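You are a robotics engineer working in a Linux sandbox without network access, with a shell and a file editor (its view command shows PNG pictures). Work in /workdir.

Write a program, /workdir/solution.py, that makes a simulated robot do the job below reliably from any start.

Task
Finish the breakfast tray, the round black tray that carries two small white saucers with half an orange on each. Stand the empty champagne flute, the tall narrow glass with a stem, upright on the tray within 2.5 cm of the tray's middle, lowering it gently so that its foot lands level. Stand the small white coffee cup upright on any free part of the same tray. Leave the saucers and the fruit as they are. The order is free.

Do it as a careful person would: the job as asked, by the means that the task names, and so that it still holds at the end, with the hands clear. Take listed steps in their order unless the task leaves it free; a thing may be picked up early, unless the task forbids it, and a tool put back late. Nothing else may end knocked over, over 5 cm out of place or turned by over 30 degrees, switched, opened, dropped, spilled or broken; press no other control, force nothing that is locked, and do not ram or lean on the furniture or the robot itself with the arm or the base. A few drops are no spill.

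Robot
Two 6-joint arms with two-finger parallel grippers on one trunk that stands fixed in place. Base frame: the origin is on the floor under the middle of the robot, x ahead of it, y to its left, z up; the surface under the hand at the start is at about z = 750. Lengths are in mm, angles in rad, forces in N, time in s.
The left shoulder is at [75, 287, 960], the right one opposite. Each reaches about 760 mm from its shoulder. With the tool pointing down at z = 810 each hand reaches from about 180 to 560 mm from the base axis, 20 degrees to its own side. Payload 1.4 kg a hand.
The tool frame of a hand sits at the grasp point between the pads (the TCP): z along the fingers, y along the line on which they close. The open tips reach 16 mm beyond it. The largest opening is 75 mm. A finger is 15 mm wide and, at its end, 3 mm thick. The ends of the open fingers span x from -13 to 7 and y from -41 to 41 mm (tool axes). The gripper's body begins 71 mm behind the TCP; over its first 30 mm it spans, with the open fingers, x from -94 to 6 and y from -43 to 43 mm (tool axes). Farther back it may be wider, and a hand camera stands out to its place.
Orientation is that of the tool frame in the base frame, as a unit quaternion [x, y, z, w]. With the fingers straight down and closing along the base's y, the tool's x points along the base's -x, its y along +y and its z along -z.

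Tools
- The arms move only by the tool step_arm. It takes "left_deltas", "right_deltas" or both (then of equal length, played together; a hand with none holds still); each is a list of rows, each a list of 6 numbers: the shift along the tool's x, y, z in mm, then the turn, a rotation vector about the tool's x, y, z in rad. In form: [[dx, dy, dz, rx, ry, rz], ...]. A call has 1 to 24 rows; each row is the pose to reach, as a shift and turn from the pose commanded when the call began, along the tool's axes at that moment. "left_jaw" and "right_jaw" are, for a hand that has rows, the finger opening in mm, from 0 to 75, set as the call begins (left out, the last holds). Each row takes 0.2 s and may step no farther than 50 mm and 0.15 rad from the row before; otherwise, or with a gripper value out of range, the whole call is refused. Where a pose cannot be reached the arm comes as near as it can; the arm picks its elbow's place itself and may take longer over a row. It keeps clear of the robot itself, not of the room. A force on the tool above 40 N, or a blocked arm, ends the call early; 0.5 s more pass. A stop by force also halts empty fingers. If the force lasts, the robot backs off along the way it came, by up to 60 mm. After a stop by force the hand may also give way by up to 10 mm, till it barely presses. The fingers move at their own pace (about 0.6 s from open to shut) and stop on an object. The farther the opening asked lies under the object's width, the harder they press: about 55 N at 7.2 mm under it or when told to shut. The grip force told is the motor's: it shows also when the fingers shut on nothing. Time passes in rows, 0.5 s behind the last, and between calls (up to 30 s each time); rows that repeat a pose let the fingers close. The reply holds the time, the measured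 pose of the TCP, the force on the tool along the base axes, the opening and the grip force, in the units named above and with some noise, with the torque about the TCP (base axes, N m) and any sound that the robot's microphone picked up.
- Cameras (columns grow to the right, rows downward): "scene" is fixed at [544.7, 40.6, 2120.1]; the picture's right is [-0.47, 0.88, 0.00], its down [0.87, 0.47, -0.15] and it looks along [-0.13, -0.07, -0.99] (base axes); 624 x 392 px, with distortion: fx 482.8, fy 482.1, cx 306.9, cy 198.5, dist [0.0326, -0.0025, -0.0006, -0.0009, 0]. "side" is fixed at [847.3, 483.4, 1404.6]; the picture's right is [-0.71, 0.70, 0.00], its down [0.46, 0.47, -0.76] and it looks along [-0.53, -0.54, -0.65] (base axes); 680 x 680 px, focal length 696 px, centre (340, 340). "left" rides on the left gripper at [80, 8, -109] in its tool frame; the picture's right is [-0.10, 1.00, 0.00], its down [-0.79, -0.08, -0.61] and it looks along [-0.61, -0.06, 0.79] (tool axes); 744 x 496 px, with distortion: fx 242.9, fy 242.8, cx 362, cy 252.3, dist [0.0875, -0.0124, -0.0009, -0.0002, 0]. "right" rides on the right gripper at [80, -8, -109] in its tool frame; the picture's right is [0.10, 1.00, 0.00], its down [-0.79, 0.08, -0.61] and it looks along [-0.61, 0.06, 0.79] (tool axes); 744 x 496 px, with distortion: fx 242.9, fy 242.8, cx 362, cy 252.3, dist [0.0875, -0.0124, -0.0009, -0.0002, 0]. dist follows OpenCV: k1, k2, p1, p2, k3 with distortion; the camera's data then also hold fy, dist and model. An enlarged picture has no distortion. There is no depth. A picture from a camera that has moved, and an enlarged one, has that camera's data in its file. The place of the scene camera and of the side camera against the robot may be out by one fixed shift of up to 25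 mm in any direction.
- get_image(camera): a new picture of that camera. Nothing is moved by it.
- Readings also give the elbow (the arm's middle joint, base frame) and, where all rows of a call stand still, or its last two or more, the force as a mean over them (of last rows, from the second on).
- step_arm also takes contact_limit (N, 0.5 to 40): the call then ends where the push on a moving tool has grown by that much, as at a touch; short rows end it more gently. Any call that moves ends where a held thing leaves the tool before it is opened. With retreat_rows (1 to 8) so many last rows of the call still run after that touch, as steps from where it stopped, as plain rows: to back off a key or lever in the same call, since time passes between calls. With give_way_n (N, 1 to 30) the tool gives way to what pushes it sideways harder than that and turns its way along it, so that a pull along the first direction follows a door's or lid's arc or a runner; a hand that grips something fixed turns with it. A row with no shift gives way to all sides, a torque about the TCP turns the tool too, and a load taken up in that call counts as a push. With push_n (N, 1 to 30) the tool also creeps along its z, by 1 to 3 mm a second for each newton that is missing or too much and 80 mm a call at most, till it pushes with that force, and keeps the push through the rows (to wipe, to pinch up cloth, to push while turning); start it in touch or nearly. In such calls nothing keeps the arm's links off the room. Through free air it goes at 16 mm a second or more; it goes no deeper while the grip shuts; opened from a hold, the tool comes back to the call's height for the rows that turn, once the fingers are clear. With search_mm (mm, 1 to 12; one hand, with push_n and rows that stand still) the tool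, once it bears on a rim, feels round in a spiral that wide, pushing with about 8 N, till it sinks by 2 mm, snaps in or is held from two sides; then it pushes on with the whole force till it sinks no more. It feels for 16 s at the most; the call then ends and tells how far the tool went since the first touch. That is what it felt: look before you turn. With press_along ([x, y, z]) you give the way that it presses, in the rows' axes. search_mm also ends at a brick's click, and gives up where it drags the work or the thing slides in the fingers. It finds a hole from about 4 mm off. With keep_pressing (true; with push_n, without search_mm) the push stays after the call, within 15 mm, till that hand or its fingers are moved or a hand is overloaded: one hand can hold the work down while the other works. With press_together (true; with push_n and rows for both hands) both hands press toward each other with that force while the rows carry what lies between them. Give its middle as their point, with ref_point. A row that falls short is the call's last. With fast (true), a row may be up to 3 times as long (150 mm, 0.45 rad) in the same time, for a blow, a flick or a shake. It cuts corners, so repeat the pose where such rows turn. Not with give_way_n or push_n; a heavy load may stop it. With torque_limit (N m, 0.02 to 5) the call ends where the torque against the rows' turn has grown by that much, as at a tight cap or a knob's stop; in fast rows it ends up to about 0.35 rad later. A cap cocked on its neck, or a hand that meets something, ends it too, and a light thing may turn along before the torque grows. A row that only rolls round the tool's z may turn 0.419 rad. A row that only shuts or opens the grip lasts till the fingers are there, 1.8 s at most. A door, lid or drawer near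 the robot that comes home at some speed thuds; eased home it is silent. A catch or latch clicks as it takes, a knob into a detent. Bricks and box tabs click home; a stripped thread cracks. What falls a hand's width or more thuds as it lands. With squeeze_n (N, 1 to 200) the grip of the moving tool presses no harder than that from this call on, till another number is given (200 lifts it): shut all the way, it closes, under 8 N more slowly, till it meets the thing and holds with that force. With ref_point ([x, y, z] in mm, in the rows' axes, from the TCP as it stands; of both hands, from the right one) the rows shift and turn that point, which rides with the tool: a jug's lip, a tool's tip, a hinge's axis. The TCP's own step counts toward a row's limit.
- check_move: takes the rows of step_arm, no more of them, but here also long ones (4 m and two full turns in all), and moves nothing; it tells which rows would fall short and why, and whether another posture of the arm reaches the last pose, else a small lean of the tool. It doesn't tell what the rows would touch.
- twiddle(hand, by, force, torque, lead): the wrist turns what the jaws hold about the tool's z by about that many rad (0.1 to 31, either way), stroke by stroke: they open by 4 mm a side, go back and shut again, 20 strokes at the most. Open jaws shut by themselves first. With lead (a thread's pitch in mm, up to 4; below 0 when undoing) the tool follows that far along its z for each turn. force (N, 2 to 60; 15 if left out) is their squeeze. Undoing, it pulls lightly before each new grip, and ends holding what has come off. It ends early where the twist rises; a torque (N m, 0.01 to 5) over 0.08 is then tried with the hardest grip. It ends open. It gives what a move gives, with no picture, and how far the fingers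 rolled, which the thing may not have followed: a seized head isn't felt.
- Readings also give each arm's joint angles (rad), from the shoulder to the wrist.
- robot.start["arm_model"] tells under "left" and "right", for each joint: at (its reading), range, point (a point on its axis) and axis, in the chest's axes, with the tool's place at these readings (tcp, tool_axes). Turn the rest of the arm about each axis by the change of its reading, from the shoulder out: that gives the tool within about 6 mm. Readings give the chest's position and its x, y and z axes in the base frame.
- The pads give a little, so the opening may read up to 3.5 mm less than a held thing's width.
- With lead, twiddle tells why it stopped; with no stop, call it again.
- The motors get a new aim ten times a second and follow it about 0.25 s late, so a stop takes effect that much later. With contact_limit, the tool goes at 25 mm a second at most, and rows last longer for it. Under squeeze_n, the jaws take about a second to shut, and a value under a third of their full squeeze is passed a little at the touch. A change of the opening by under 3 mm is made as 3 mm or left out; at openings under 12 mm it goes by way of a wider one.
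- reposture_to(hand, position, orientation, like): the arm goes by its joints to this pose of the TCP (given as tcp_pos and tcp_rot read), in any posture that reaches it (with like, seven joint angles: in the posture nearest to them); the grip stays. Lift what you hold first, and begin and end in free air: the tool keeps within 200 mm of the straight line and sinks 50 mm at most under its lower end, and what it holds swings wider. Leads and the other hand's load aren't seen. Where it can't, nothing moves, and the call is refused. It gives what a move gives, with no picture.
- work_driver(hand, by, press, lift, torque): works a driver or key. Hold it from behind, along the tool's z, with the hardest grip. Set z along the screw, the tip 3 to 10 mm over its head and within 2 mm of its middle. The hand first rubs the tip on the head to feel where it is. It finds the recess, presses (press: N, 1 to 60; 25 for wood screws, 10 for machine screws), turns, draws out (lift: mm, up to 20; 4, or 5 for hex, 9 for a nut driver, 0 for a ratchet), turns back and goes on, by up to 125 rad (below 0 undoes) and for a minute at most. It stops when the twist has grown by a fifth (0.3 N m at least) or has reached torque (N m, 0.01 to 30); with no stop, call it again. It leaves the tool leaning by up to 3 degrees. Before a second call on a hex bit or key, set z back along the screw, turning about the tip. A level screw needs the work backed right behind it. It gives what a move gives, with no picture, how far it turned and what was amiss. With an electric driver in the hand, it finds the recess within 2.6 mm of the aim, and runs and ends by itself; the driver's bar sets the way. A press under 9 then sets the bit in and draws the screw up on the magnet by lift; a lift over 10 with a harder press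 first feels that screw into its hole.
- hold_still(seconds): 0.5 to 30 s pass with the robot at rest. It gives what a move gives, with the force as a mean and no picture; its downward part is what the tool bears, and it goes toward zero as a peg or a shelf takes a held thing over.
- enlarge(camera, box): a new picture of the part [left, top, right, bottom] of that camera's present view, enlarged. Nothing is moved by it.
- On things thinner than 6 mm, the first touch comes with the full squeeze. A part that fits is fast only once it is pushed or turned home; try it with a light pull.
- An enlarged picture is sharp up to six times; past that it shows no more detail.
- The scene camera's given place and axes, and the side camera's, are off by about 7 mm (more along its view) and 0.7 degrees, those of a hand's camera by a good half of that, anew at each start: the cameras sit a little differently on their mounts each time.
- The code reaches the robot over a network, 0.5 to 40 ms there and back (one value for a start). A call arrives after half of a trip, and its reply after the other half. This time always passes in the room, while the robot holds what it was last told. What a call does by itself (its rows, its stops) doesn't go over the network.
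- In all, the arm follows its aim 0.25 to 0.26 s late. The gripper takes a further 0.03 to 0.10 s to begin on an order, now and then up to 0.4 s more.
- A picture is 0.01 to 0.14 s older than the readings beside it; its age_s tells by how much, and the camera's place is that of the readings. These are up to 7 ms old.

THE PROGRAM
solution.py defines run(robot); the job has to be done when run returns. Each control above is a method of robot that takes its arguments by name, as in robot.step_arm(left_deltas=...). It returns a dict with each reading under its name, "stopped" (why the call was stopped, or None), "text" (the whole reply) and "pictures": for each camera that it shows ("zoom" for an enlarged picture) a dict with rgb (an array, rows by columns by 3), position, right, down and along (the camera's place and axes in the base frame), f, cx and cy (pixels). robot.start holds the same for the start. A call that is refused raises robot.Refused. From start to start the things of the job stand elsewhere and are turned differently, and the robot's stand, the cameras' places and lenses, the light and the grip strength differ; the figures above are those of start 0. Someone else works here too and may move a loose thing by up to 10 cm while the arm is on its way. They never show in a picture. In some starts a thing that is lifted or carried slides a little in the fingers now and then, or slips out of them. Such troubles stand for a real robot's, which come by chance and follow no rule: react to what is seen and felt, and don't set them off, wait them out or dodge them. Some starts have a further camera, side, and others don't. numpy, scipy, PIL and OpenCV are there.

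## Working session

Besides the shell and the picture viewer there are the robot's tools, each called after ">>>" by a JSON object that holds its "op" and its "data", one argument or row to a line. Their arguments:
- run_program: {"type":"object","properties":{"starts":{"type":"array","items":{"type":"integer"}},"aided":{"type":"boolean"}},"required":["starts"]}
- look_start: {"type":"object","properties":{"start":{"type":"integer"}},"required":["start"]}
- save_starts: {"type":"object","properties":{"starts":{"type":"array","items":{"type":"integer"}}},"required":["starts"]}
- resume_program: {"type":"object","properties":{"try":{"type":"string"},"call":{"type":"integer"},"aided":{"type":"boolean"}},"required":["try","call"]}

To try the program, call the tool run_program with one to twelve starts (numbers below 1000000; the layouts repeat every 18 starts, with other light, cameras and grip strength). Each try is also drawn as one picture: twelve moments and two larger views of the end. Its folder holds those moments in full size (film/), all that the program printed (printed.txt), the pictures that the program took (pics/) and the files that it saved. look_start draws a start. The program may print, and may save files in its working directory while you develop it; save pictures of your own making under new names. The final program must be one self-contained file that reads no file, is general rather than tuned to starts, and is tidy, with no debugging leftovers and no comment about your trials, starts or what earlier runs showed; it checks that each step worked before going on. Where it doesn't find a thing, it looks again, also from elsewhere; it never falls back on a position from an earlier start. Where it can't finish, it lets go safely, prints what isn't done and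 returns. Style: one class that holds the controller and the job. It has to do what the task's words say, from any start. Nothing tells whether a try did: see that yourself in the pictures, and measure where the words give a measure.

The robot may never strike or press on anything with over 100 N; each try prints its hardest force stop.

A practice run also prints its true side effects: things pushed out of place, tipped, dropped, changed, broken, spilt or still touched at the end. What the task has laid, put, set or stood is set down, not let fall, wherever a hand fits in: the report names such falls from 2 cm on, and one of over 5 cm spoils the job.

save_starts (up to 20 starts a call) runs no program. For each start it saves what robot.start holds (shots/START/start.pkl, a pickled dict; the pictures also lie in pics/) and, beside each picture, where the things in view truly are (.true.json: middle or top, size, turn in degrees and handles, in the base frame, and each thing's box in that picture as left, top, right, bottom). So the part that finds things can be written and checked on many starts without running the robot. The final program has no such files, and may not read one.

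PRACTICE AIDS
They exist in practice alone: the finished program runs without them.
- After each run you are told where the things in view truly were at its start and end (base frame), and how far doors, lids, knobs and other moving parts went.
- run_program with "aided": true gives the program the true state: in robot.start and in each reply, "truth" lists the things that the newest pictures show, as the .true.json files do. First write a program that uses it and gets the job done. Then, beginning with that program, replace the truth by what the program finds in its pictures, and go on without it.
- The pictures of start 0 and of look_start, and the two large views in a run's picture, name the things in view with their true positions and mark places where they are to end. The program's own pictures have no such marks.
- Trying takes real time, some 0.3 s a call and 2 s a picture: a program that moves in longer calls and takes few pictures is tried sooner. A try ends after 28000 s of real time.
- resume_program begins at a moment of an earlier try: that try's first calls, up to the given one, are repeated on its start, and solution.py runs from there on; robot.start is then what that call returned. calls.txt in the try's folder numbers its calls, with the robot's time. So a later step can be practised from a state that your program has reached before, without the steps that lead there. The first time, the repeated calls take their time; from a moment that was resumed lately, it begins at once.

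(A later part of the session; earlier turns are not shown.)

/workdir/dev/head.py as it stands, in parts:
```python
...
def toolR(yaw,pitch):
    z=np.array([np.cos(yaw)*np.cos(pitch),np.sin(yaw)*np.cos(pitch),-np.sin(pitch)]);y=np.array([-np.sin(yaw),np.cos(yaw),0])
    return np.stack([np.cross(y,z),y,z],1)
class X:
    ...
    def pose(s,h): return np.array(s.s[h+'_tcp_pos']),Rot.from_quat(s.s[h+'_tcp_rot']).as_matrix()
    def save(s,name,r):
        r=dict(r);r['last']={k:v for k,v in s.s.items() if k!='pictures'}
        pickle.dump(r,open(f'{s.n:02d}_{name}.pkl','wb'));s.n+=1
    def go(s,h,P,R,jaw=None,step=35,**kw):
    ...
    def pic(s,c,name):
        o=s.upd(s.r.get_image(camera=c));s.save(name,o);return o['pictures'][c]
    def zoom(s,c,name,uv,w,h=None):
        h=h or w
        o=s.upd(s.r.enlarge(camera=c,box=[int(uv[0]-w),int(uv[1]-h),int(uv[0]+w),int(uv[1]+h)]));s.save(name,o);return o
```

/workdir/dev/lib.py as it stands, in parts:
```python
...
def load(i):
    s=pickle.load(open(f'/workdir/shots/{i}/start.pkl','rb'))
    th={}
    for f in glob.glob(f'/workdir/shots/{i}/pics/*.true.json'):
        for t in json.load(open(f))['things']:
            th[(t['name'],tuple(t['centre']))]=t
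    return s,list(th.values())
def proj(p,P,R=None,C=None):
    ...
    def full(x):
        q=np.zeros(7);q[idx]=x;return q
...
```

>>> {"op": "run_program", "data": {
  "starts": [2],
  "aided": true
}}

```text
start 2: the program ran to its end; ended at 15 s after 24 calls; force stops 0; side effects: none; picture: runs/002_start2/film.png
truly, at the start (base frame, mm): champagne flute middle [589.0, -154.0, 852.0], turned 140.0 degrees; round tray middle [530.0, 100.0, 762.0], turned 180.0 degrees; coffee cup middle [339.0, -198.0, 779.0], turned 153.0 degrees; orange half middle [530.0, -5.0, 774.0], turned 180.0 degrees; saucer middle [530.0, -5.0, 756.0], turned 180.0 degrees; orange half middle [530.0, 205.0, 774.0], turned 180.0 degrees; saucer middle [530.0, 205.0, 756.0], turned 180.0 degrees
truly, at the end (base frame, mm): champagne flute middle [589.0, -154.0, 852.0], turned 140.0 degrees; round tray middle [530.0, 100.0, 762.0], turned 180.0 degrees; coffee cup middle [339.0, -198.0, 779.0], turned 153.0 degrees; orange half middle [530.0, -5.0, 774.0], turned 180.0 degrees; saucer middle [530.0, -5.0, 756.0], turned 180.0 degrees; beer mat middle [805.0, -120.0, 751.0], turned -35.0 degrees; orange half middle [530.0, 205.0, 774.0], turned 180.0 degrees; saucer middle [530.0, 205.0, 756.0], turned 180.0 degrees
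 4 t 3.2 err [  4.9  29.9 -20.7] [ 0.34 -0.34 -0.11] F [-3.4, -0.3, -4.5] w 74.9 0.1 None [] 1.7
go right 8 t 4.1 err [ 37.7 201.9 -15.8] [ 0.23 -1.15  0.11] F [6.9, 1.1, 3.6] w 74.9 0.0 None [] 1.5
{'position': array([ 614.1, -126.5, 2119.6]), 'right': array([0.55, 0.84, 0.  ]), 'down': array([ 0.82, -0.54, -0.18]), 'along': array([-0.15,  0.1 , -0.98]), 'f': 1130.4, 'cx': 195.5, 'cy': 154.2, 'age_s': 0.058, 'rgb': (388, 624, 3)}
{'position': array([ 614.1, -126.5, 2119.6]), 'right': array([0.55, 0.84, 0.  ]), 'down': array([ 0.82, -0.54, -0.18]), 'along': array([-0.15,  0.1 , -0.98]), 'f': 727.8, 'cx': 237.5, 'cy': 168.5, 'age_s': 0.088, 'rgb': (388, 624, 3)}
go right 9 t 6.6 err [-7.52 -2.87  2.1 ] [ 0.18  0.12 -0.59] F [2.1, -0.5, 3.3] w 74.9 0.1 None [] 2.5
go right 3 t 7.8 err [-1.42 -0.97  1.1 ] [ 0.05 -0.06  0.12] F [-2.1, 0.3, 4.6] w 74.9 0.1 None [] 1.8
go right 1 t 8.5 err [-1.52 -0.57 -4.9 ] [-0.11  0.7   0.23] F [-1.5, 1.0, 1.1] w 74.9 0.0 None [] 0.9
go right 1 t 9.3 err [-1.22  0.43 -4.  ] [-0.11  0.44  0.07] F [-1.6, -0.1, 0.5] w 74.9 0.0 None [] 0.9
time_s: 9.3
left_tcp_pos: [287.1, 283.0, 1032.7]
left_tcp_rot: [0.0, 1.0, 0.005, -0.001]
left_wrist_force: [-1.4, -0.2, -2.5]
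left_ft_torque: [0.05, -0.05, 0.03]
left_width: 74.9
left_finger_force: 0.2
left_joint angles: [0.068, 0.017, 0.0, 1.597, 1.529, 1.581, 0.068]
left_elbow: [84.9, 298.0, 1224.2]
right_tcp_pos: [472.1, -185.5, 931.0]
right_tcp_rot: [-0.117, 0.86, 0.067, 0.492]
right_wrist_force: [-1.6, -0.1, 0.5]
right_ft_torque: [-0.01, 0.01, 0.0]
right_width: 74.9
right_finger_force: 0.0
right_joint angles: [0.271, 0.031, 0.0, 2.334, -0.262, 1.571, 0.0]
right_elbow: [87.1, -292.0, 1224.2]
right joints allow a turn about the tool's z of: [2.094, -2.094]
chest position: [0.1, 0.1, 960.0]
chest axes: [[1.0, 0.0, 0.0], [0.0, 1.0, 0.0], [0.0, 0.0, 1.0]]
{'position': array([ 344.4, -229.6,  917.6]), 'right': array([-0.32,  0.95, -0.08]), 'down': array([-0.14,  0.04,  0.99]), 'along': array([0.94, 0.32, 0.12]), 'f': 262.0, 'cx': 365.3, 'cy': 253.4, 'age_s': 0.041, 'rgb': (500, 744, 3)}
go right 2 t 10.3 err [-1.2   0.15  4.8 ] [ 0.07 -0.21  0.13] F [-6.3, -1.3, 0.4] w 74.9 0.1 None [] 1.1
go right 1 t 11.0 err [ 0.9  -0.45 -0.9 ] [-0.    0.04 -0.03] F [-1.7, -0.5, 1.9] w 74.9 0.0 None [] 0.9
go right 1 t 11.8 err [ 0.8   1.05 -0.8 ] [0.04 0.04 0.13] F [-2.2, -0.9, 1.4] w 74.9 0.0 None [] 0.8
go right 1 t 13.2 err [ 0.8   1.05 -0.5 ] [-0.05 -0.07  0.07] F [0.3, -0.1, 0.1] w 0.0 43.5 None [] 1.2
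```

```bash
cd /workdir/runs/002_start2; ls . pics film; head -c 2500 printed.txt; cat calls.txt | cut -c1-200
```

```text
.:
00_sflute.pkl
01_scup.pkl
02_ctray.pkl
03_call.pkl
04_cflute.pkl
05_r0.pkl
06_r1.pkl
07_r1z.pkl
08_r2.pkl
09_r2z.pkl
10_s2.pkl
11_r3.pkl
calls.txt
film
film.png
pics
printed.txt
solution.py

film:
00_0s.png
01_0s.png
02_7s.png
03_7s.png
04_7s.png
05_7s.png
06_12s.png
07_12s.png
08_12s.png
09_12s.png
10_15s.png
11_15s.png

pics:
000_left.json
000_left.png
000_right.json
000_right.png
000_scene.json
000_scene.png
000_side.json
000_side.png
001_zoom.json
001_zoom.png
002_zoom.json
002_zoom.png
006_zoom.json
006_zoom.png
007_zoom.json
007_zoom.png
008_zoom.json
008_zoom.png
011_right.json
011_right.png
015_right.json
015_right.png
016_zoom.json
016_zoom.png
021_right.json
021_right.png
022_zoom.json
022_zoom.png
023_side.json
023_side.png
026_right.json
026_right.png
<class 'list'> ['Refused', 'start']
3.40 times; it has an f, cx and cy of its own {'position': array([ 489. ,  713.1, 1424. ]), 'right': array([-1.  ,  0.08,  0.  ]), 'down': array([ 0.05,  0.63, -0.78]), 'along': array([-0.06, -0.78, -0.63]), 'f': 2824.0, 'cx': 805.8, 'cy': 595.0, 'age_s': 0.087, 'rgb': (680, 680, 3)} ['stopped', 'text', '3.40 times; it has an f, cx and cy of its own', 'truth', 'pictures']
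go left 8 t 2.1 err [-12.4 -66.8 -18.1] [ 0.8   0.   -0.11] F [-0.7, 0.7, -1.9] w 74.9 0.1 None [] 3.0
go right 4 t 3.2 err [  4.9  29.9 -20.7] [ 0.34 -0.34 -0.11] F [-3.4, -0.3, -4.5] w 74.9 0.1 None [] 1.7
go right 8 t 4.1 err [ 37.7 201.9 -15.8] [ 0.23 -1.15  0.11] F [6.9, 1.1, 3.6] w 74.9 0.0 None [] 1.5
{'position': array([ 614.1, -126.5, 2119.6]), 'right': array([0.55, 0.84, 0.  ]), 'down': array([ 0.82, -0.54, -0.18]), 'along': array([-0.15,  0.1 , -0.98]), 'f': 1130.4, 'cx': 195.5, 'cy': 154.2, 'age_s': 0.058, 'rgb': (388, 624, 3)}
{'position': array([ 614.1, -126.5, 2119.6]), 'right': array([0.55, 0.84, 0.  ]), 'down': array([ 0.82, -0.54, -0.18]), 'along': array([-0.15,  0.1 , -0.98]), 'f': 727.8, 'cx': 237.5, 'cy': 168.5, 'age_s': 0.088, 'rgb': (388, 624, 3)}
go right 9 t 6.6 err [-7.52 -2.87  2.1 ] [ 0.18  0.12 -0.59] F [2.1, -0.5, 3.3] w 74.9 0.1 None [] 2.5
go right 3 t 7.8 err [-1.42 -0.97  1.1 ] [ 0.05 -0.06  0.12] F [-2.1, 0.3, 4.6] w 74.9 0.1 None [] 1.8
go right 1 t 8.5 err [-1.52 -0.57 -4.9 ] [-0.11  0.7   0.23] F [-1.5, 1.0, 1.1] w 74.9 0.0 None [] 0.9
go right 1 t 9.3 err [-1.22  0.43 -4.  ] [-0.11  0.44  0.07] F [-1.6, -0.1, 0.5] w 74.9 0.0 None [] 0.9
time_s: 9.3
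left_tcp_pos: [287.1, 283.0, 1032.7]
left_tcp_rot: [0.0, 1.0, 0.005, -0.001]
left_wrist_force: [-1.4, -0.2, -2.5]
left_ft_torque: [0.05, -0.05, 0.03]
left_width: 74.9
left_finger_force: 0.2
left_joint angles: [0.068, 0.017, 0.0, 1.597, 1.529, 1.581, 0.068]
left_elbow: [84.9, 298.0, 1224.2]
right_tcp_pos: [472.1, -185.5, 931.0]
right_tcp_rot: [-0.117, 0.86, 0.067, 0.492]
right_wrist_force: [-1.6, -0.1, 0.5]
right_ft_torque: [-0.01, 0.01, 0.0]
right_width: 74.9
right_finger_force: 0.0
right_joint angles: [0.271, 0.031, 0.0, 2.334, -0.262, 1.571, 0.0]
right_elbow: [87.1, -292.0, 1224.2]
right joints allow a turn about the tool's z of: [2.094, -2.094]
chest position: [0.1, 0.1, 960.0]
chest axes: [[1.0, 0.0, 0.0], [0.0, 1.0, 0.0], [0.0, 0.0, 1.0]]
{'position': array([ 344.4, -229.6,  917.6]), 'right': array([-0.32,  0.95, -0.08]), 'down': array([-0.14,  0.04,  0.99]), 'along1 0.1 s enlarge
2 0.1 s enlarge
3 2.1 s step_arm
4 3.2 s step_arm
5 4.1 s step_arm
6 4.2 s enlarge
7 4.2 s enlarge
8 4.2 s enlarge
9 6.6 s step_arm
10 6.6 s get_image
11 7.8 s step_arm
12 8.5 s step_arm
13 9.3 s step_arm
14 9.3 s get_image
15 9.3 s enlarge
16 10.3 s step_arm
17 11.0 s step_arm
18 11.8 s step_arm
19 11.8 s get_image
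20 11.8 s enlarge
21 11.9 s get_image
22 13.2 s step_arm
23 14.7 s hold_still
24 14.7 s get_image
```

View /workdir/runs/002_start2/film.png

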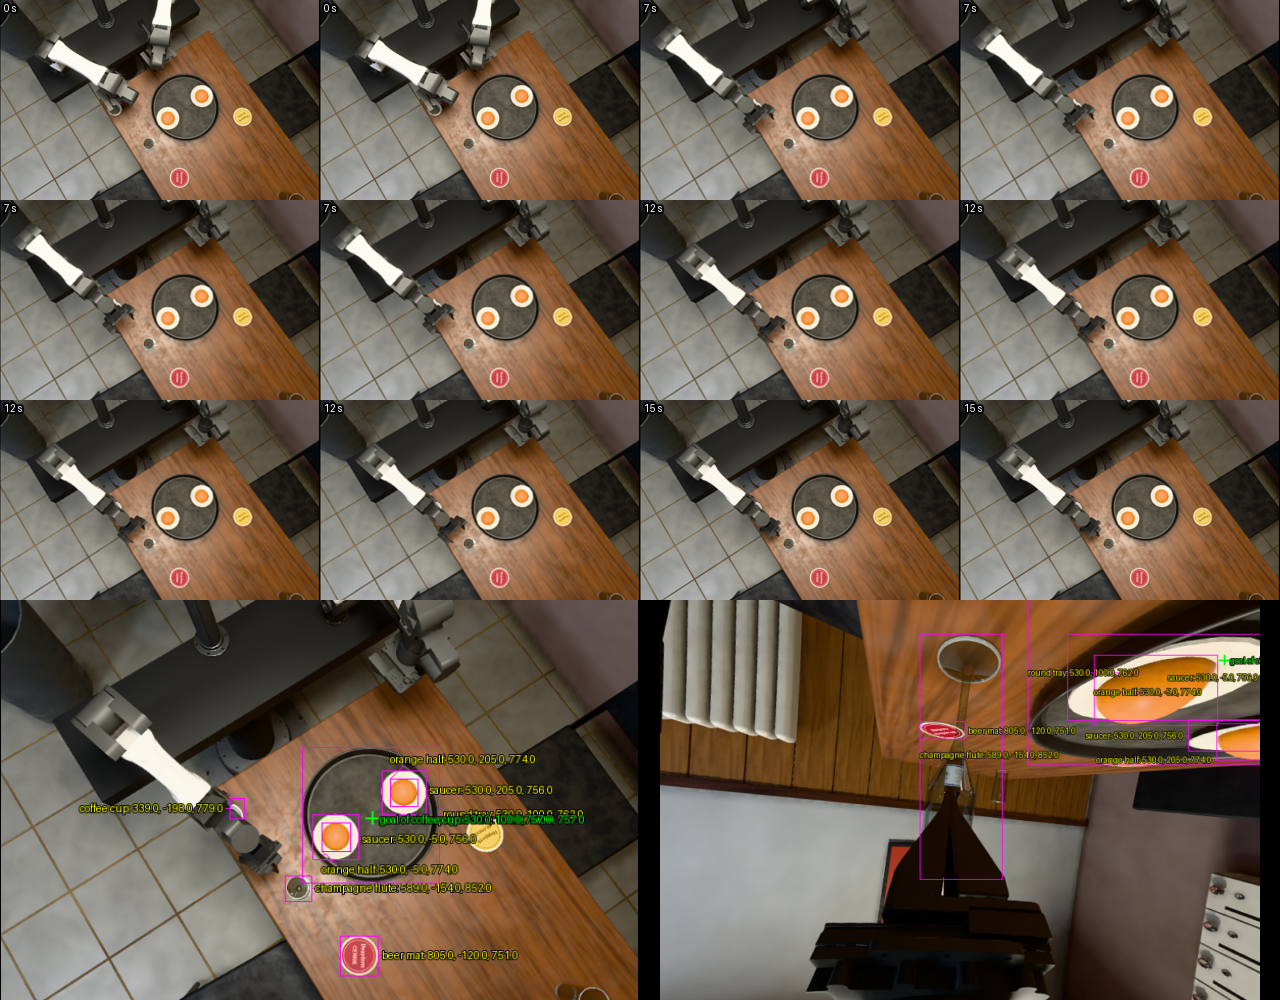

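```bash
cd /workdir; cat > dev/mont.py <<'E'
import sys
from PIL import Image
out,cols,w=sys.argv[1],int(sys.argv[2]),int(sys.argv[3])
ims=[Image.open(f).convert('RGB') for f in sys.argv[4:]]
ims=[i.resize((w,int(i.height*w/i.width)),Image.LANCZOS) for i in ims]
rows=[ims[k:k+cols] for k in range(0,len(ims),cols)]
W=Image.new('RGB',(w*cols,sum(max(i.height for i in r) for r in rows)));y=0
for r in rows:
    for k,i in enumerate(r):W.paste(i,(k*w,y))
    y+=max(i.height for i in r)
W.save(out)
E
p=runs/002_start2/pics; python3 dev/mont.py pics/m0.png 3 640 $p/001_zoom.png $p/002_zoom.png $p/023_side.png $p/011_right.png $p/015_right.png $p/021_right.png $p/022_zoom.png $p/006_zoom.png $p/008_zoom.png; cat $p/022_zoom.json $p/008_zoom.json
```

```text
{"position": [389.9, -217.0, 889.7], "right": [-0.3143, 0.9456, -0.0834], "down": [-0.1518, 0.0367, 0.9877], "along": [0.9371, 0.3232, 0.1321], "f": 353.9, "cx": 371.8, "cy": 317.9, "age_s": 0.023}{"position": [614.1, -126.5, 2119.6], "right": [0.5496, 0.8354, 0.0], "down": [0.822, -0.5408, -0.1786], "along": [-0.1492, 0.0982, -0.9839], "f": 1850.4, "cx": 491.1, "cy": 1.6, "age_s": 0.062}
```

View /workdir/pics/m0.png

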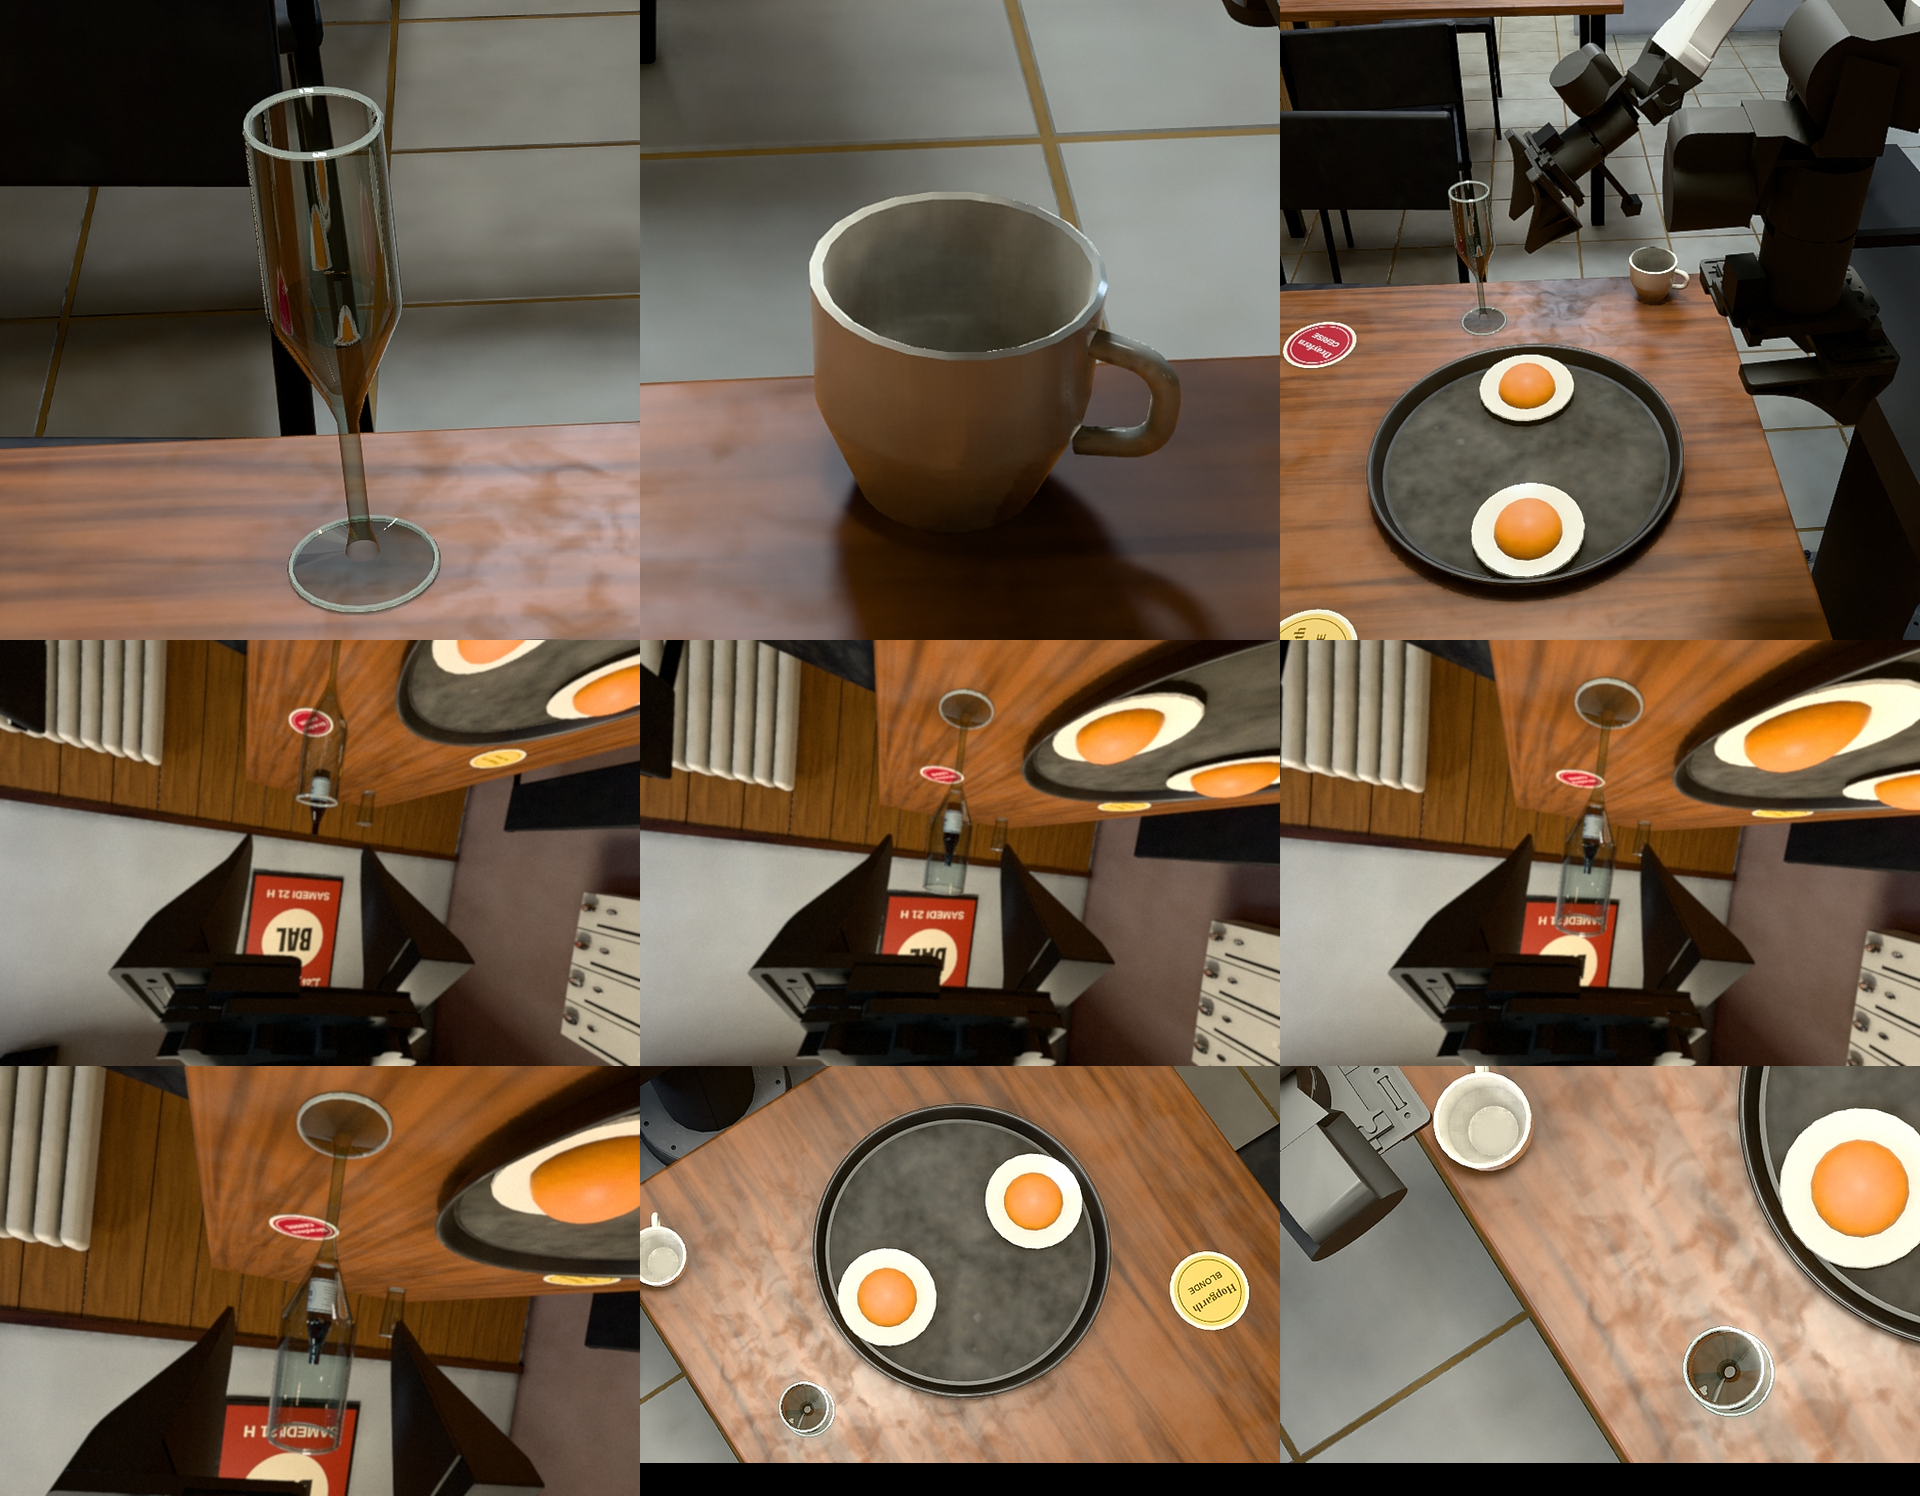

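```bash
cd /workdir/dev; cat > t2.py <<'E'
from lib import *
np.set_printoptions(precision=2,suppress=True,linewidth=150)
def L(n):
    r=pickle.load(open(glob.glob(f'../runs/002_start2/{n:02d}_*.pkl')[0],'rb'));return list(r['pictures'].values())[0]
def ray(p,u,v):
    d=np.array(p['right'])*(u-p['cx'])/p['f']+np.array(p['down'])*(v-p['cy'])/p['f']+p['along'];return d
def atz(p,u,v,z):
    d=ray(p,u,v);return p['position']+d*(z-p['position'][2])/d[2]
def circ(c,r,z,n=90):
    a=np.linspace(0,2*np.pi,n);return np.c_[c[0]+r*np.cos(a),c[1]+r*np.sin(a),np.full(n,c[2]+z)]
def draw(p,cs,box,k):
    im=cv2.resize(p['rgb'][box[1]:box[3],box[0]:box[2],::-1],None,fx=k,fy=k,interpolation=cv2.INTER_CUBIC)
    for c in cs:
        for u in (proj(p,c)-box[:2])*k: cv2.circle(im,(int(u[0]),int(u[1])),1,(0,255,0),-1)
    return im
p=L(0);s=680/640
c=atz(p,364.5*s,563.5*s,751.5);print(c);c[2]=750
a=draw(p,[circ(c,31,1.5,40),circ(c,25,205,40),circ(c,26,120,40),circ(c,4.5,75,12)],(220,70,500,670),1.6)
p=L(1);c=atz(p,(959-640)*s,276*s,808);print(c);c[2]=750
b=draw(p,[circ(c,32.5,58,40),circ(c,29.5,58,40),circ(c,31.5,28,40),circ(c,22,0,40)],(140,120,620,600),2)
cv2.imwrite('../pics/m0.png',np.hstack([a,b]))
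# platform corners
s,_=load(11);p=s['pictures']['scene']
def und(p,u,v):
    K=np.array([[p['f'],0,p['cx']],[0,p.get('fy',p['f']),p['cy']],[0,0,1]]);x=cv2.undistortPoints(np.array([[[u,v]]],float),K,np.array(p.get('dist',np.zeros(5))))[0,0]
    return np.array(p['right'])*x[0]+np.array(p['down'])*x[1]+p['along']
for z in (880,900):
  for u,v in [(1430-1248,112),(1753-1248,120)]:
    d=und(p,u,v);print(z,p['position']+d*(z-p['position'][2])/d[2])
s,_=load(9);p=s['pictures']['side']
for x in (110,130,150):
  for u,v in [(70,552),(363,555),(72,570),(358,571)]:
    d=und(p,u*1.7,(v-400)*1.7);print(x,p['position']+d*(x-p['position'][0])/d[0])
E
python3 t2.py
```

```text
[ 581.3  -129.93  751.5 ]
[ 343.97 -175.84  808.  ]
880 [ 198.86 -388.92  880.  ]
880 [186.61 432.62 880.  ]
900 [ 209.56 -381.7   900.  ]
900 [197.57 422.49 900.  ]
110 [ 110.   -442.02  829.96]
110 [110.   457.26 821.06]
110 [ 110.   -447.15  766.69]
110 [110.   454.3  764.61]
130 [ 130.   -434.72  840.16]
130 [130.   448.22 831.43]
130 [ 130.   -439.76  778.05]
130 [130.   445.31 776.01]
150 [ 150.   -427.42  850.37]
150 [150.   439.18 841.79]
150 [ 150.   -432.37  789.4 ]
150 [150.   436.33 787.4 ]
```

View /workdir/pics/m0.png

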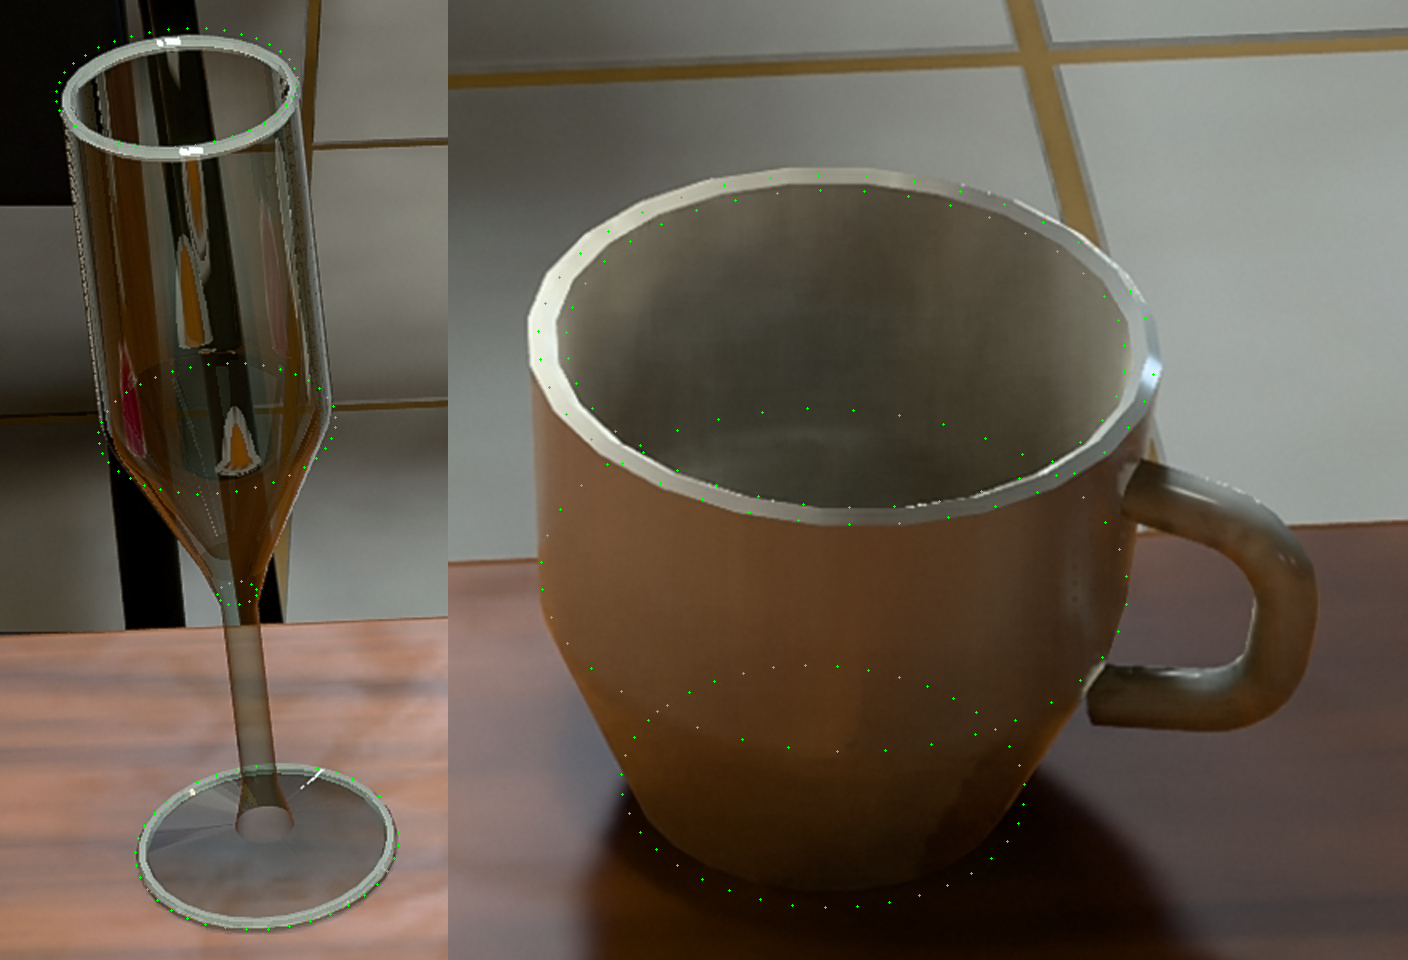

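```bash
cd /workdir; cat dev/head.py > solution.py; cat >> solution.py <<'E'
def extra(o): return [l for l in o['text'].split('\n') if not l.startswith(('left_','right_','chest','time_s'))]
def run(robot):
    x=X(robot)
    fl=np.array(x.truth['champagne flute']['centre']);cu=np.array(x.truth['coffee cup']['centre']);tr=np.array(x.truth['round tray']['centre'])
    print(extra(x.go('left',np.array([300,350,1050]),toolR(0,np.pi/2))))
    def nat(h,yaw,d,z,pitch,dy=0):
        yaw=np.radians(yaw);return np.array([60+d*np.cos(yaw),(300 if h=='left' else -300)+d*np.sin(yaw),z]),toolR(yaw+np.radians(dy),np.radians(pitch))
    def chk(h,P,R):
        p,r=x.pose(h);d=r.T@(P-p);w=Rot.from_matrix(r.T@R).as_rotvec()
        return robot.check_move(**{h+'_deltas':[list(np.r_[d,w])]})
    print(extra(x.go('right',*nat('right',10,330,1030,70))))
    for a in [(20,190,793,90),(20,190,793,75),(20,190,793,60),(20,250,793,55),(20,300,793,55),(20,300,793,55,50),(20,300,905,30),(20,220,905,30),(20,200,1000,30),(20,800,905,30),(0,250,1060,90)]:
        o=chk('right',*nat('right',*a));print(a,{k:v for k,v in o.items() if k not in('truth','pictures')})
    for h,L in (('right',[(10,330,1030,70),(45,300,1030,70),(45,450,1030,70),(45,300,1030,50),(30,300,1030,60,30),(60,350,1030,60,-30),(45,420,1010,40),(45,380,1010,90),(-20,330,1030,70)]),
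                ('left',[(-10,330,1030,70),(-35,300,1030,70),(-35,420,1030,70),(-35,300,950,50),(-10,350,900,50,-30),(0,450,900,50,-70),(10,480,920,45,-90),(-35,380,1010,90)])):
        for a in L:
            o=x.go(h,*nat(h,*a));print(a,extra(o)[1:]);x.pic(h,h)
    x.go('left',*nat('left',20,330,1030,70))
    x.pic('scene','scene');sc=robot.start['pictures']['scene']
    x.zoom('scene','ctray',proj(sc,tr),100)
    x.zoom('scene','cflute',proj(sc,fl),50)
    x.zoom('scene','ccup',proj(sc,cu),40)
E
```

```text
(no output)
```

>>> {"op": "run_program", "data": {
  "starts": [7,9,12],
  "aided": true
}}

```text
start 7: the program ran to its end; ended at 35 s after 52 calls; force stops 0; side effects: none; picture: runs/003_start7/film.png
truly, at the start (base frame, mm): champagne flute middle [525.0, -214.0, 852.0], turned -83.0 degrees; round tray middle [530.0, 100.0, 762.0], turned 180.0 degrees; coffee cup middle [355.0, -173.0, 779.0], turned 155.0 degrees; orange half middle [530.0, 205.0, 774.0], turned 180.0 degrees; saucer middle [530.0, 205.0, 756.0], turned 180.0 degrees; orange half middle [530.0, -5.0, 774.0], turned 180.0 degrees; saucer middle [530.0, -5.0, 756.0], turned 180.0 degrees
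truly, at the end (base frame, mm): champagne flute middle [525.0, -214.0, 852.0], turned -83.0 degrees; round tray middle [530.0, 100.0, 762.0], turned 180.0 degrees; coffee cup middle [355.0, -173.0, 779.0], turned 155.0 degrees; orange half middle [530.0, 205.0, 774.0], turned 180.0 degrees; saucer middle [530.0, 205.0, 756.0], turned 180.0 degrees
92, 0.0] rad about the base axes)'}
go right 1 t 5.4 err [ 0.51  0.8  -0.2 ] [ 0.08 -0.11  0.15] F [-2.1, -0.1, -1.2] w 75.0 0.1 None [] 0.7
(10, 330, 1030, 70) []
go right 6 t 7.2 err [ 1.97 -1.93  0.5 ] [-0.13 -0.12 -0.02] F [0.5, 0.4, -0.5] w 75.0 0.0 None [] 1.7
(45, 300, 1030, 70) []
go right 5 t 8.8 err [ 1.1 -0.4  2. ] [ 0.17 -0.26  0.04] F [-6.9, -7.1, -6.2] w 75.0 0.1 None [] 1.7
(45, 450, 1030, 70) []
go right 5 t 10.4 err [0.07 2.57 0.9 ] [-0.08  0.   -0.13] F [3.7, 1.7, 4.0] w 75.0 0.1 None [] 1.5
(45, 300, 1030, 50) []
go right 3 t 11.6 err [-0.41 -3.   -2.9 ] [-0.58 -0.14 -0.3 ] F [-5.0, -0.1, -3.9] w 75.0 0.1 None [] 1.5
(30, 300, 1030, 60, 30) []
go right 6 t 13.3 err [-2.7  -0.21  2.8 ] [0.67 0.26 0.45] F [0.0, -6.3, -5.0] w 75.0 0.0 None [] 1.9
(60, 350, 1030, 60, -30) []
go right 4 t 14.7 err [0.62 2.62 3.  ] [-0.2  -0.45 -0.58] F [-1.6, -2.0, 0.1] w 75.0 0.1 None [] 1.4
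(45, 420, 1010, 40) []
go right 7 t 16.7 err [ 1.3 -0.5 -0.7] [ 3.19 -3.52  0.33] F [-5.4, -4.3, -2.2] w 75.0 0.1 None [] 2.3
(45, 380, 1010, 90) ["right joints allow a turn about the tool's z of: [2.094, -2.094]"]
go right 11 t 19.6 err [-0.7   0.37 -3.  ] [-0.14  0.85 -0.28] F [0.5, 1.3, 0.9] w 75.0 0.0 None [] 3.3
(-20, 330, 1030, 70) []
go left 4 t 21.1 err [-1.29  0.7   4.7 ] [-0.29 -0.2   0.28] F [2.8, 0.2, 2.8] w 75.0 0.1 None [] 1.9
(-10, 330, 1030, 70) []
go left 4 t 22.5 err [-0.55  0.27 -1.5 ] [ 0.04  0.15 -0.48] F [3.6, -2.2, 1.9] w 75.0 0.1 None [] 1.4
(-35, 300, 1030, 70) []
go left 4 t 23.9 err [0.06 0.8  3.3 ] [-0.37 -0.55 -0.14] F [-6.6, 4.6, -6.0] w 75.0 0.1 None [] 1.5
(-35, 420, 1030, 70) []
go left 5 t 25.5 err [ 1.85 -1.93 -1.5 ] [0.6  0.51 0.47] F [3.4, -2.2, 2.3] w 75.0 0.2 None [] 1.8
(-35, 300, 950, 50) []
go left 5 t 27.1 err [-5.18  0.18 -0.5 ] [ 0.12 -0.16 -0.16] F [-6.9, -0.8, -0.5] w 75.0 0.0 None [] 1.6
(-10, 350, 900, 50, -30) []
go left 5 t 28.7 err [2.7 0.3 2.8] [ 0.2  -0.5   0.21] F [-8.3, -2.8, -0.7] w 75.0 0.1 None [] 2.2
(0, 450, 900, 50, -70) []
go left 3 t 29.9 err [ -4.51 -14.85  -4.  ] [ 1.36 -0.14  1.88] F [-8.5, -3.3, -1.5] w 75.0 0.1 None [] 1.2
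(10, 480, 920, 45, -90) ["left joints allow a turn about the tool's z of: [0.175, 0.0]"]
go left 10 t 32.5 err [13.72 24.96 -4.7 ] [-4.53 -2.18 -3.83] F [-4.9, 2.8, -2.5] w 75.0 0.0 None [] 2.4
(-35, 380, 1010, 90) ["left joints allow a turn about the tool's z of: [1.92, -2.269]"]
go left 9 t 34.9 err [-1.7   2.03 -4.  ] [ 0.86  1.34 -0.28] F [-1.9, -1.5, -3.1] w 75.0 0.1 None [] 2.3

start 9: the program ran to its end; ended at 33 s after 52 calls; force stops 0; side effects: none; picture: runs/003_start9/film.png
truly, at the start (base frame, mm): champagne flute middle [398.0, -185.0, 852.0], turned -16.0 degrees; round tray middle [530.0, 100.0, 762.0], turned 180.0 degrees; coffee cup middle [349.0, -100.0, 779.0], turned 180.0 degrees; orange half middle [530.0, 205.0, 774.0], turned 180.0 degrees; saucer middle [530.0, 205.0, 756.0], turned 180.0 degrees; orange half middle [530.0, -5.0, 774.0], turned 180.0 degrees; saucer middle [530.0, -5.0, 756.0], turned 180.0 degrees
truly, at the end (base frame, mm): champagne flute middle [398.0, -185.0, 852.0], turned -16.0 degrees; round tray middle [530.0, 100.0, 762.0], turned 180.0 degrees; coffee cup middle [349.0, -100.0, 779.0], turned 180.0 degrees; orange half middle [530.0, 205.0, 774.0], turned 180.0 degrees; saucer middle [530.0, 205.0, 756.0], turned 180.0 degrees
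92, -0.192, 0.0] rad about the base axes)'}
go right 1 t 4.2 err [ 1.01 -0.1   0.8 ] [ 0.26 -0.09 -0.17] F [-1.3, -0.8, 0.3] w 75.1 0.0 None [] 0.7
(10, 330, 1030, 70) []
go right 6 t 6.0 err [-0.23  0.27 -1.8 ] [-0.17 -0.02 -0.02] F [0.0, -0.4, 0.3] w 75.1 0.1 None [] 1.8
(45, 300, 1030, 70) []
go right 5 t 7.6 err [-0.4 -0.4  3.6] [ 0.4  -0.56  0.18] F [0.6, -1.0, -0.8] w 75.1 0.1 None [] 1.6
(45, 450, 1030, 70) []
go right 5 t 9.1 err [-1.23 -0.43 -2.5 ] [-0.91  0.95 -0.01] F [1.7, 3.5, 3.5] w 75.1 0.0 None [] 1.6
(45, 300, 1030, 50) []
go right 3 t 10.2 err [ 0.89 -0.9  -1.8 ] [ 0.27 -0.77 -0.05] F [-4.8, -0.1, -4.3] w 75.1 0.0 None [] 1.2
(30, 300, 1030, 60, 30) []
go right 6 t 12.0 err [-1.6   0.49  1.2 ] [0.46 0.21 0.39] F [-1.6, -4.2, -2.7] w 75.1 0.0 None [] 1.7
(60, 350, 1030, 60, -30) []
go right 4 t 13.3 err [0.82 1.02 7.2 ] [ 0.05 -0.23 -0.42] F [0.3, 0.4, 1.9] w 75.1 0.0 None [] 1.3
(45, 420, 1010, 40) []
go right 7 t 15.2 err [ 3.1  3.6 -2.4] [ 3.9  -3.72 -0.03] F [-4.8, -4.3, -3.7] w 75.1 0.1 None [] 2.0
(45, 380, 1010, 90) ["right joints allow a turn about the tool's z of: [2.094, -2.094]"]
go right 12 t 18.2 err [0.1  0.87 2.9 ] [-1.18  0.92  0.35] F [-5.3, 3.4, -4.9] w 75.1 0.0 None [] 2.8
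(-20, 330, 1030, 70) []
go left 3 t 19.3 err [-2.09  0.6   2.7 ] [-0.23 -0.21  0.64] F [5.7, -0.2, 3.8] w 75.1 0.0 None [] 1.6
(-10, 330, 1030, 70) []
go left 4 t 20.6 err [-1.55 -1.13 -1.6 ] [-0.11  0.54 -1.02] F [0.2, 0.2, 0.1] w 75.1 0.0 None [] 1.8
(-35, 300, 1030, 70) []
go left 4 t 22.0 err [-1.84  1.    2.9 ] [-0.48 -0.65 -0.4 ] F [-5.6, 3.9, -5.1] w 75.1 0.0 None [] 1.5
(-35, 420, 1030, 70) []
go left 5 t 23.5 err [1.15 0.27 0.5 ] [0.67 0.38 0.52] F [3.9, -1.2, 2.4] w 75.1 0.0 None [] 2.0
(-35, 300, 950, 50) []
go left 5 t 25.0 err [-4.28  1.48 -2.7 ] [0.16 0.41 0.31] F [-3.2, -0.4, 0.7] w 75.1 0.2 None [] 1.6
(-10, 350, 900, 50, -30) []
go left 5 t 26.5 err [ 1.3 -2.   3.8] [ 0.22 -0.61 -0.09] F [-8.3, -3.0, -0.5] w 75.1 0.0 None [] 1.6
(0, 450, 900, 50, -70) []
go left 3 t 27.8 err [ -3.61 -15.45  -3.9 ] [1.17 0.02 1.9 ] F [-12.2, -5.6, -2.6] w 75.1 0.1 None [] 1.5
(10, 480, 920, 45, -90) ["left joints allow a turn about the tool's z of: [0.175, 0.0]"]
go left 10 t 30.3 err [10.22 21.96 -4.8 ] [-3.77 -2.06 -3.32] F [-5.9, 3.6, -4.6] w 75.1 0.0 None [] 2.3
(-35, 380, 1010, 90) ["left joints allow a turn about the tool's z of: [1.92, -2.269]"]
go left 9 t 32.6 err [-3.5   0.43 -3.7 ] [0.34 1.12 0.21] F [-2.2, -0.7, -1.1] w 75.1 0.0 None [] 2.1

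start 12: the program ran to its end; ended at 35 s after 52 calls; force stops 0; side effects: none; picture: runs/003_start12/film.png
truly, at the start (base frame, mm): champagne flute middle [600.0, -123.0, 852.0], turned 178.0 degrees; round tray middle [580.0, 150.0, 762.0], turned 180.0 degrees; coffee cup middle [450.0, -140.0, 779.0], turned -164.0 degrees; orange half middle [580.0, 255.0, 774.0], turned 180.0 degrees; orange half middle [580.0, 45.0, 774.0], turned 180.0 degrees; saucer middle [580.0, 255.0, 756.0], turned 180.0 degrees; saucer middle [580.0, 45.0, 756.0], turned 180.0 degrees
truly, at the end (base frame, mm): champagne flute middle [600.0, -123.0, 852.0], turned 178.0 degrees; round tray middle [580.0, 150.0, 762.0], turned 180.0 degrees; coffee cup middle [450.0, -140.0, 779.0], turned -164.0 degrees; orange half middle [580.0, 255.0, 774.0], turned 180.0 degrees; saucer middle [580.0, 255.0, 756.0], turned 180.0 degrees
2, -0.192, 0.0] rad about the base axes)'}
go right 1 t 4.9 err [ 0.61 -0.1   1.6 ] [ 0.16 -0.57 -0.07] F [-2.5, -0.6, -0.9] w 74.9 0.1 None [] 0.9
(10, 330, 1030, 70) []
go right 6 t 6.7 err [-0.13 -0.53 -4.5 ] [-0.25  0.05  0.24] F [1.3, -0.2, -0.2] w 74.9 0.1 None [] 1.8
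(45, 300, 1030, 70) []
go right 5 t 8.3 err [1.6 1.3 4.5] [ 0.29 -0.21 -0.05] F [2.9, 3.8, 3.1] w 74.9 0.0 None [] 1.6
(45, 450, 1030, 70) []
go right 5 t 9.9 err [ 2.67 -0.43 -0.1 ] [-0.12  0.38 -0.09] F [0.3, 0.3, 1.8] w 74.9 0.1 None [] 1.6
(45, 300, 1030, 50) []
go right 3 t 11.1 err [-1.51 -0.3  -2.5 ] [-0.56 -0.38 -0.35] F [-2.7, 0.5, -1.6] w 74.9 0.1 None [] 1.2
(30, 300, 1030, 60, 30) []
go right 5 t 12.7 err [-1.   -1.51  2.1 ] [0.86 0.17 0.74] F [-0.1, 0.6, 0.3] w 74.9 0.2 None [] 1.7
(60, 350, 1030, 60, -30) []
go right 4 t 14.0 err [ 0.32 -0.38 -0.5 ] [-0.78  0.14 -0.72] F [0.2, 2.0, 3.3] w 74.9 0.0 None [] 1.4
(45, 420, 1010, 40) []
go right 7 t 16.0 err [1.1 1.2 0.7] [ 3.37 -3.94  0.48] F [-7.9, -6.9, -5.0] w 74.9 0.1 None [] 1.9
(45, 380, 1010, 90) ["right joints allow a turn about the tool's z of: [2.094, -2.094]"]
go right 12 t 19.0 err [-2.8   1.07 -2.4 ] [-0.06  1.07 -0.51] F [-0.2, 1.7, -0.3] w 74.9 0.0 None [] 3.4
(-20, 330, 1030, 70) []
go left 4 t 20.4 err [-3.29  0.7   3.6 ] [-0.05 -0.36 -0.49] F [-3.0, 0.9, -2.3] w 74.9 0.1 None [] 1.5
(-10, 330, 1030, 70) []
go left 4 t 21.8 err [ 3.25 -3.23 -1.5 ] [-0.27  0.39 -0.4 ] F [-0.6, 1.3, -1.8] w 74.9 0.0 None [] 1.7
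(-35, 300, 1030, 70) []
go left 4 t 23.2 err [-2.14  0.    1.2 ] [-0.24 -0.33  0.23] F [-8.5, 5.8, -6.3] w 74.9 0.2 None [] 1.8
(-35, 420, 1030, 70) []
go left 5 t 24.9 err [2.05 0.07 0.4 ] [0.29 0.46 0.24] F [3.3, -2.6, 2.1] w 74.9 0.1 None [] 1.7
(-35, 300, 950, 50) []
go left 5 t 26.5 err [-4.58  2.08  0.4 ] [0.36 0.22 0.29] F [0.3, -1.5, 1.1] w 74.9 0.0 None [] 1.7
(-10, 350, 900, 50, -30) []
go left 5 t 28.1 err [ 4.1 -1.2  3.4] [ 0.61 -0.75 -0.19] F [-5.4, -2.2, -0.8] w 74.9 0.3 None [] 2.1
(0, 450, 900, 50, -70) []
go left 3 t 29.5 err [ -2.71 -14.85  -2.7 ] [ 0.82 -0.16  1.96] F [-9.4, -4.3, -1.7] w 74.9 0.0 None [] 1.6
(10, 480, 920, 45, -90) ["left joints allow a turn about the tool's z of: [0.175, 0.0]"]
go left 10 t 32.1 err [ 7.32 22.06 -5.1 ] [-3.7  -1.84 -2.96] F [-4.6, 3.3, -3.1] w 74.9 0.0 None [] 2.4
(-35, 380, 1010, 90) ["left joints allow a turn about the tool's z of: [1.92, -2.269]"]
go left 9 t 34.5 err [-2.1  -1.57 -0.2 ] [0.63 0.44 0.6 ] F [-4.5, -1.2, -2.9] w 74.9 0.0 None [] 2.3
```

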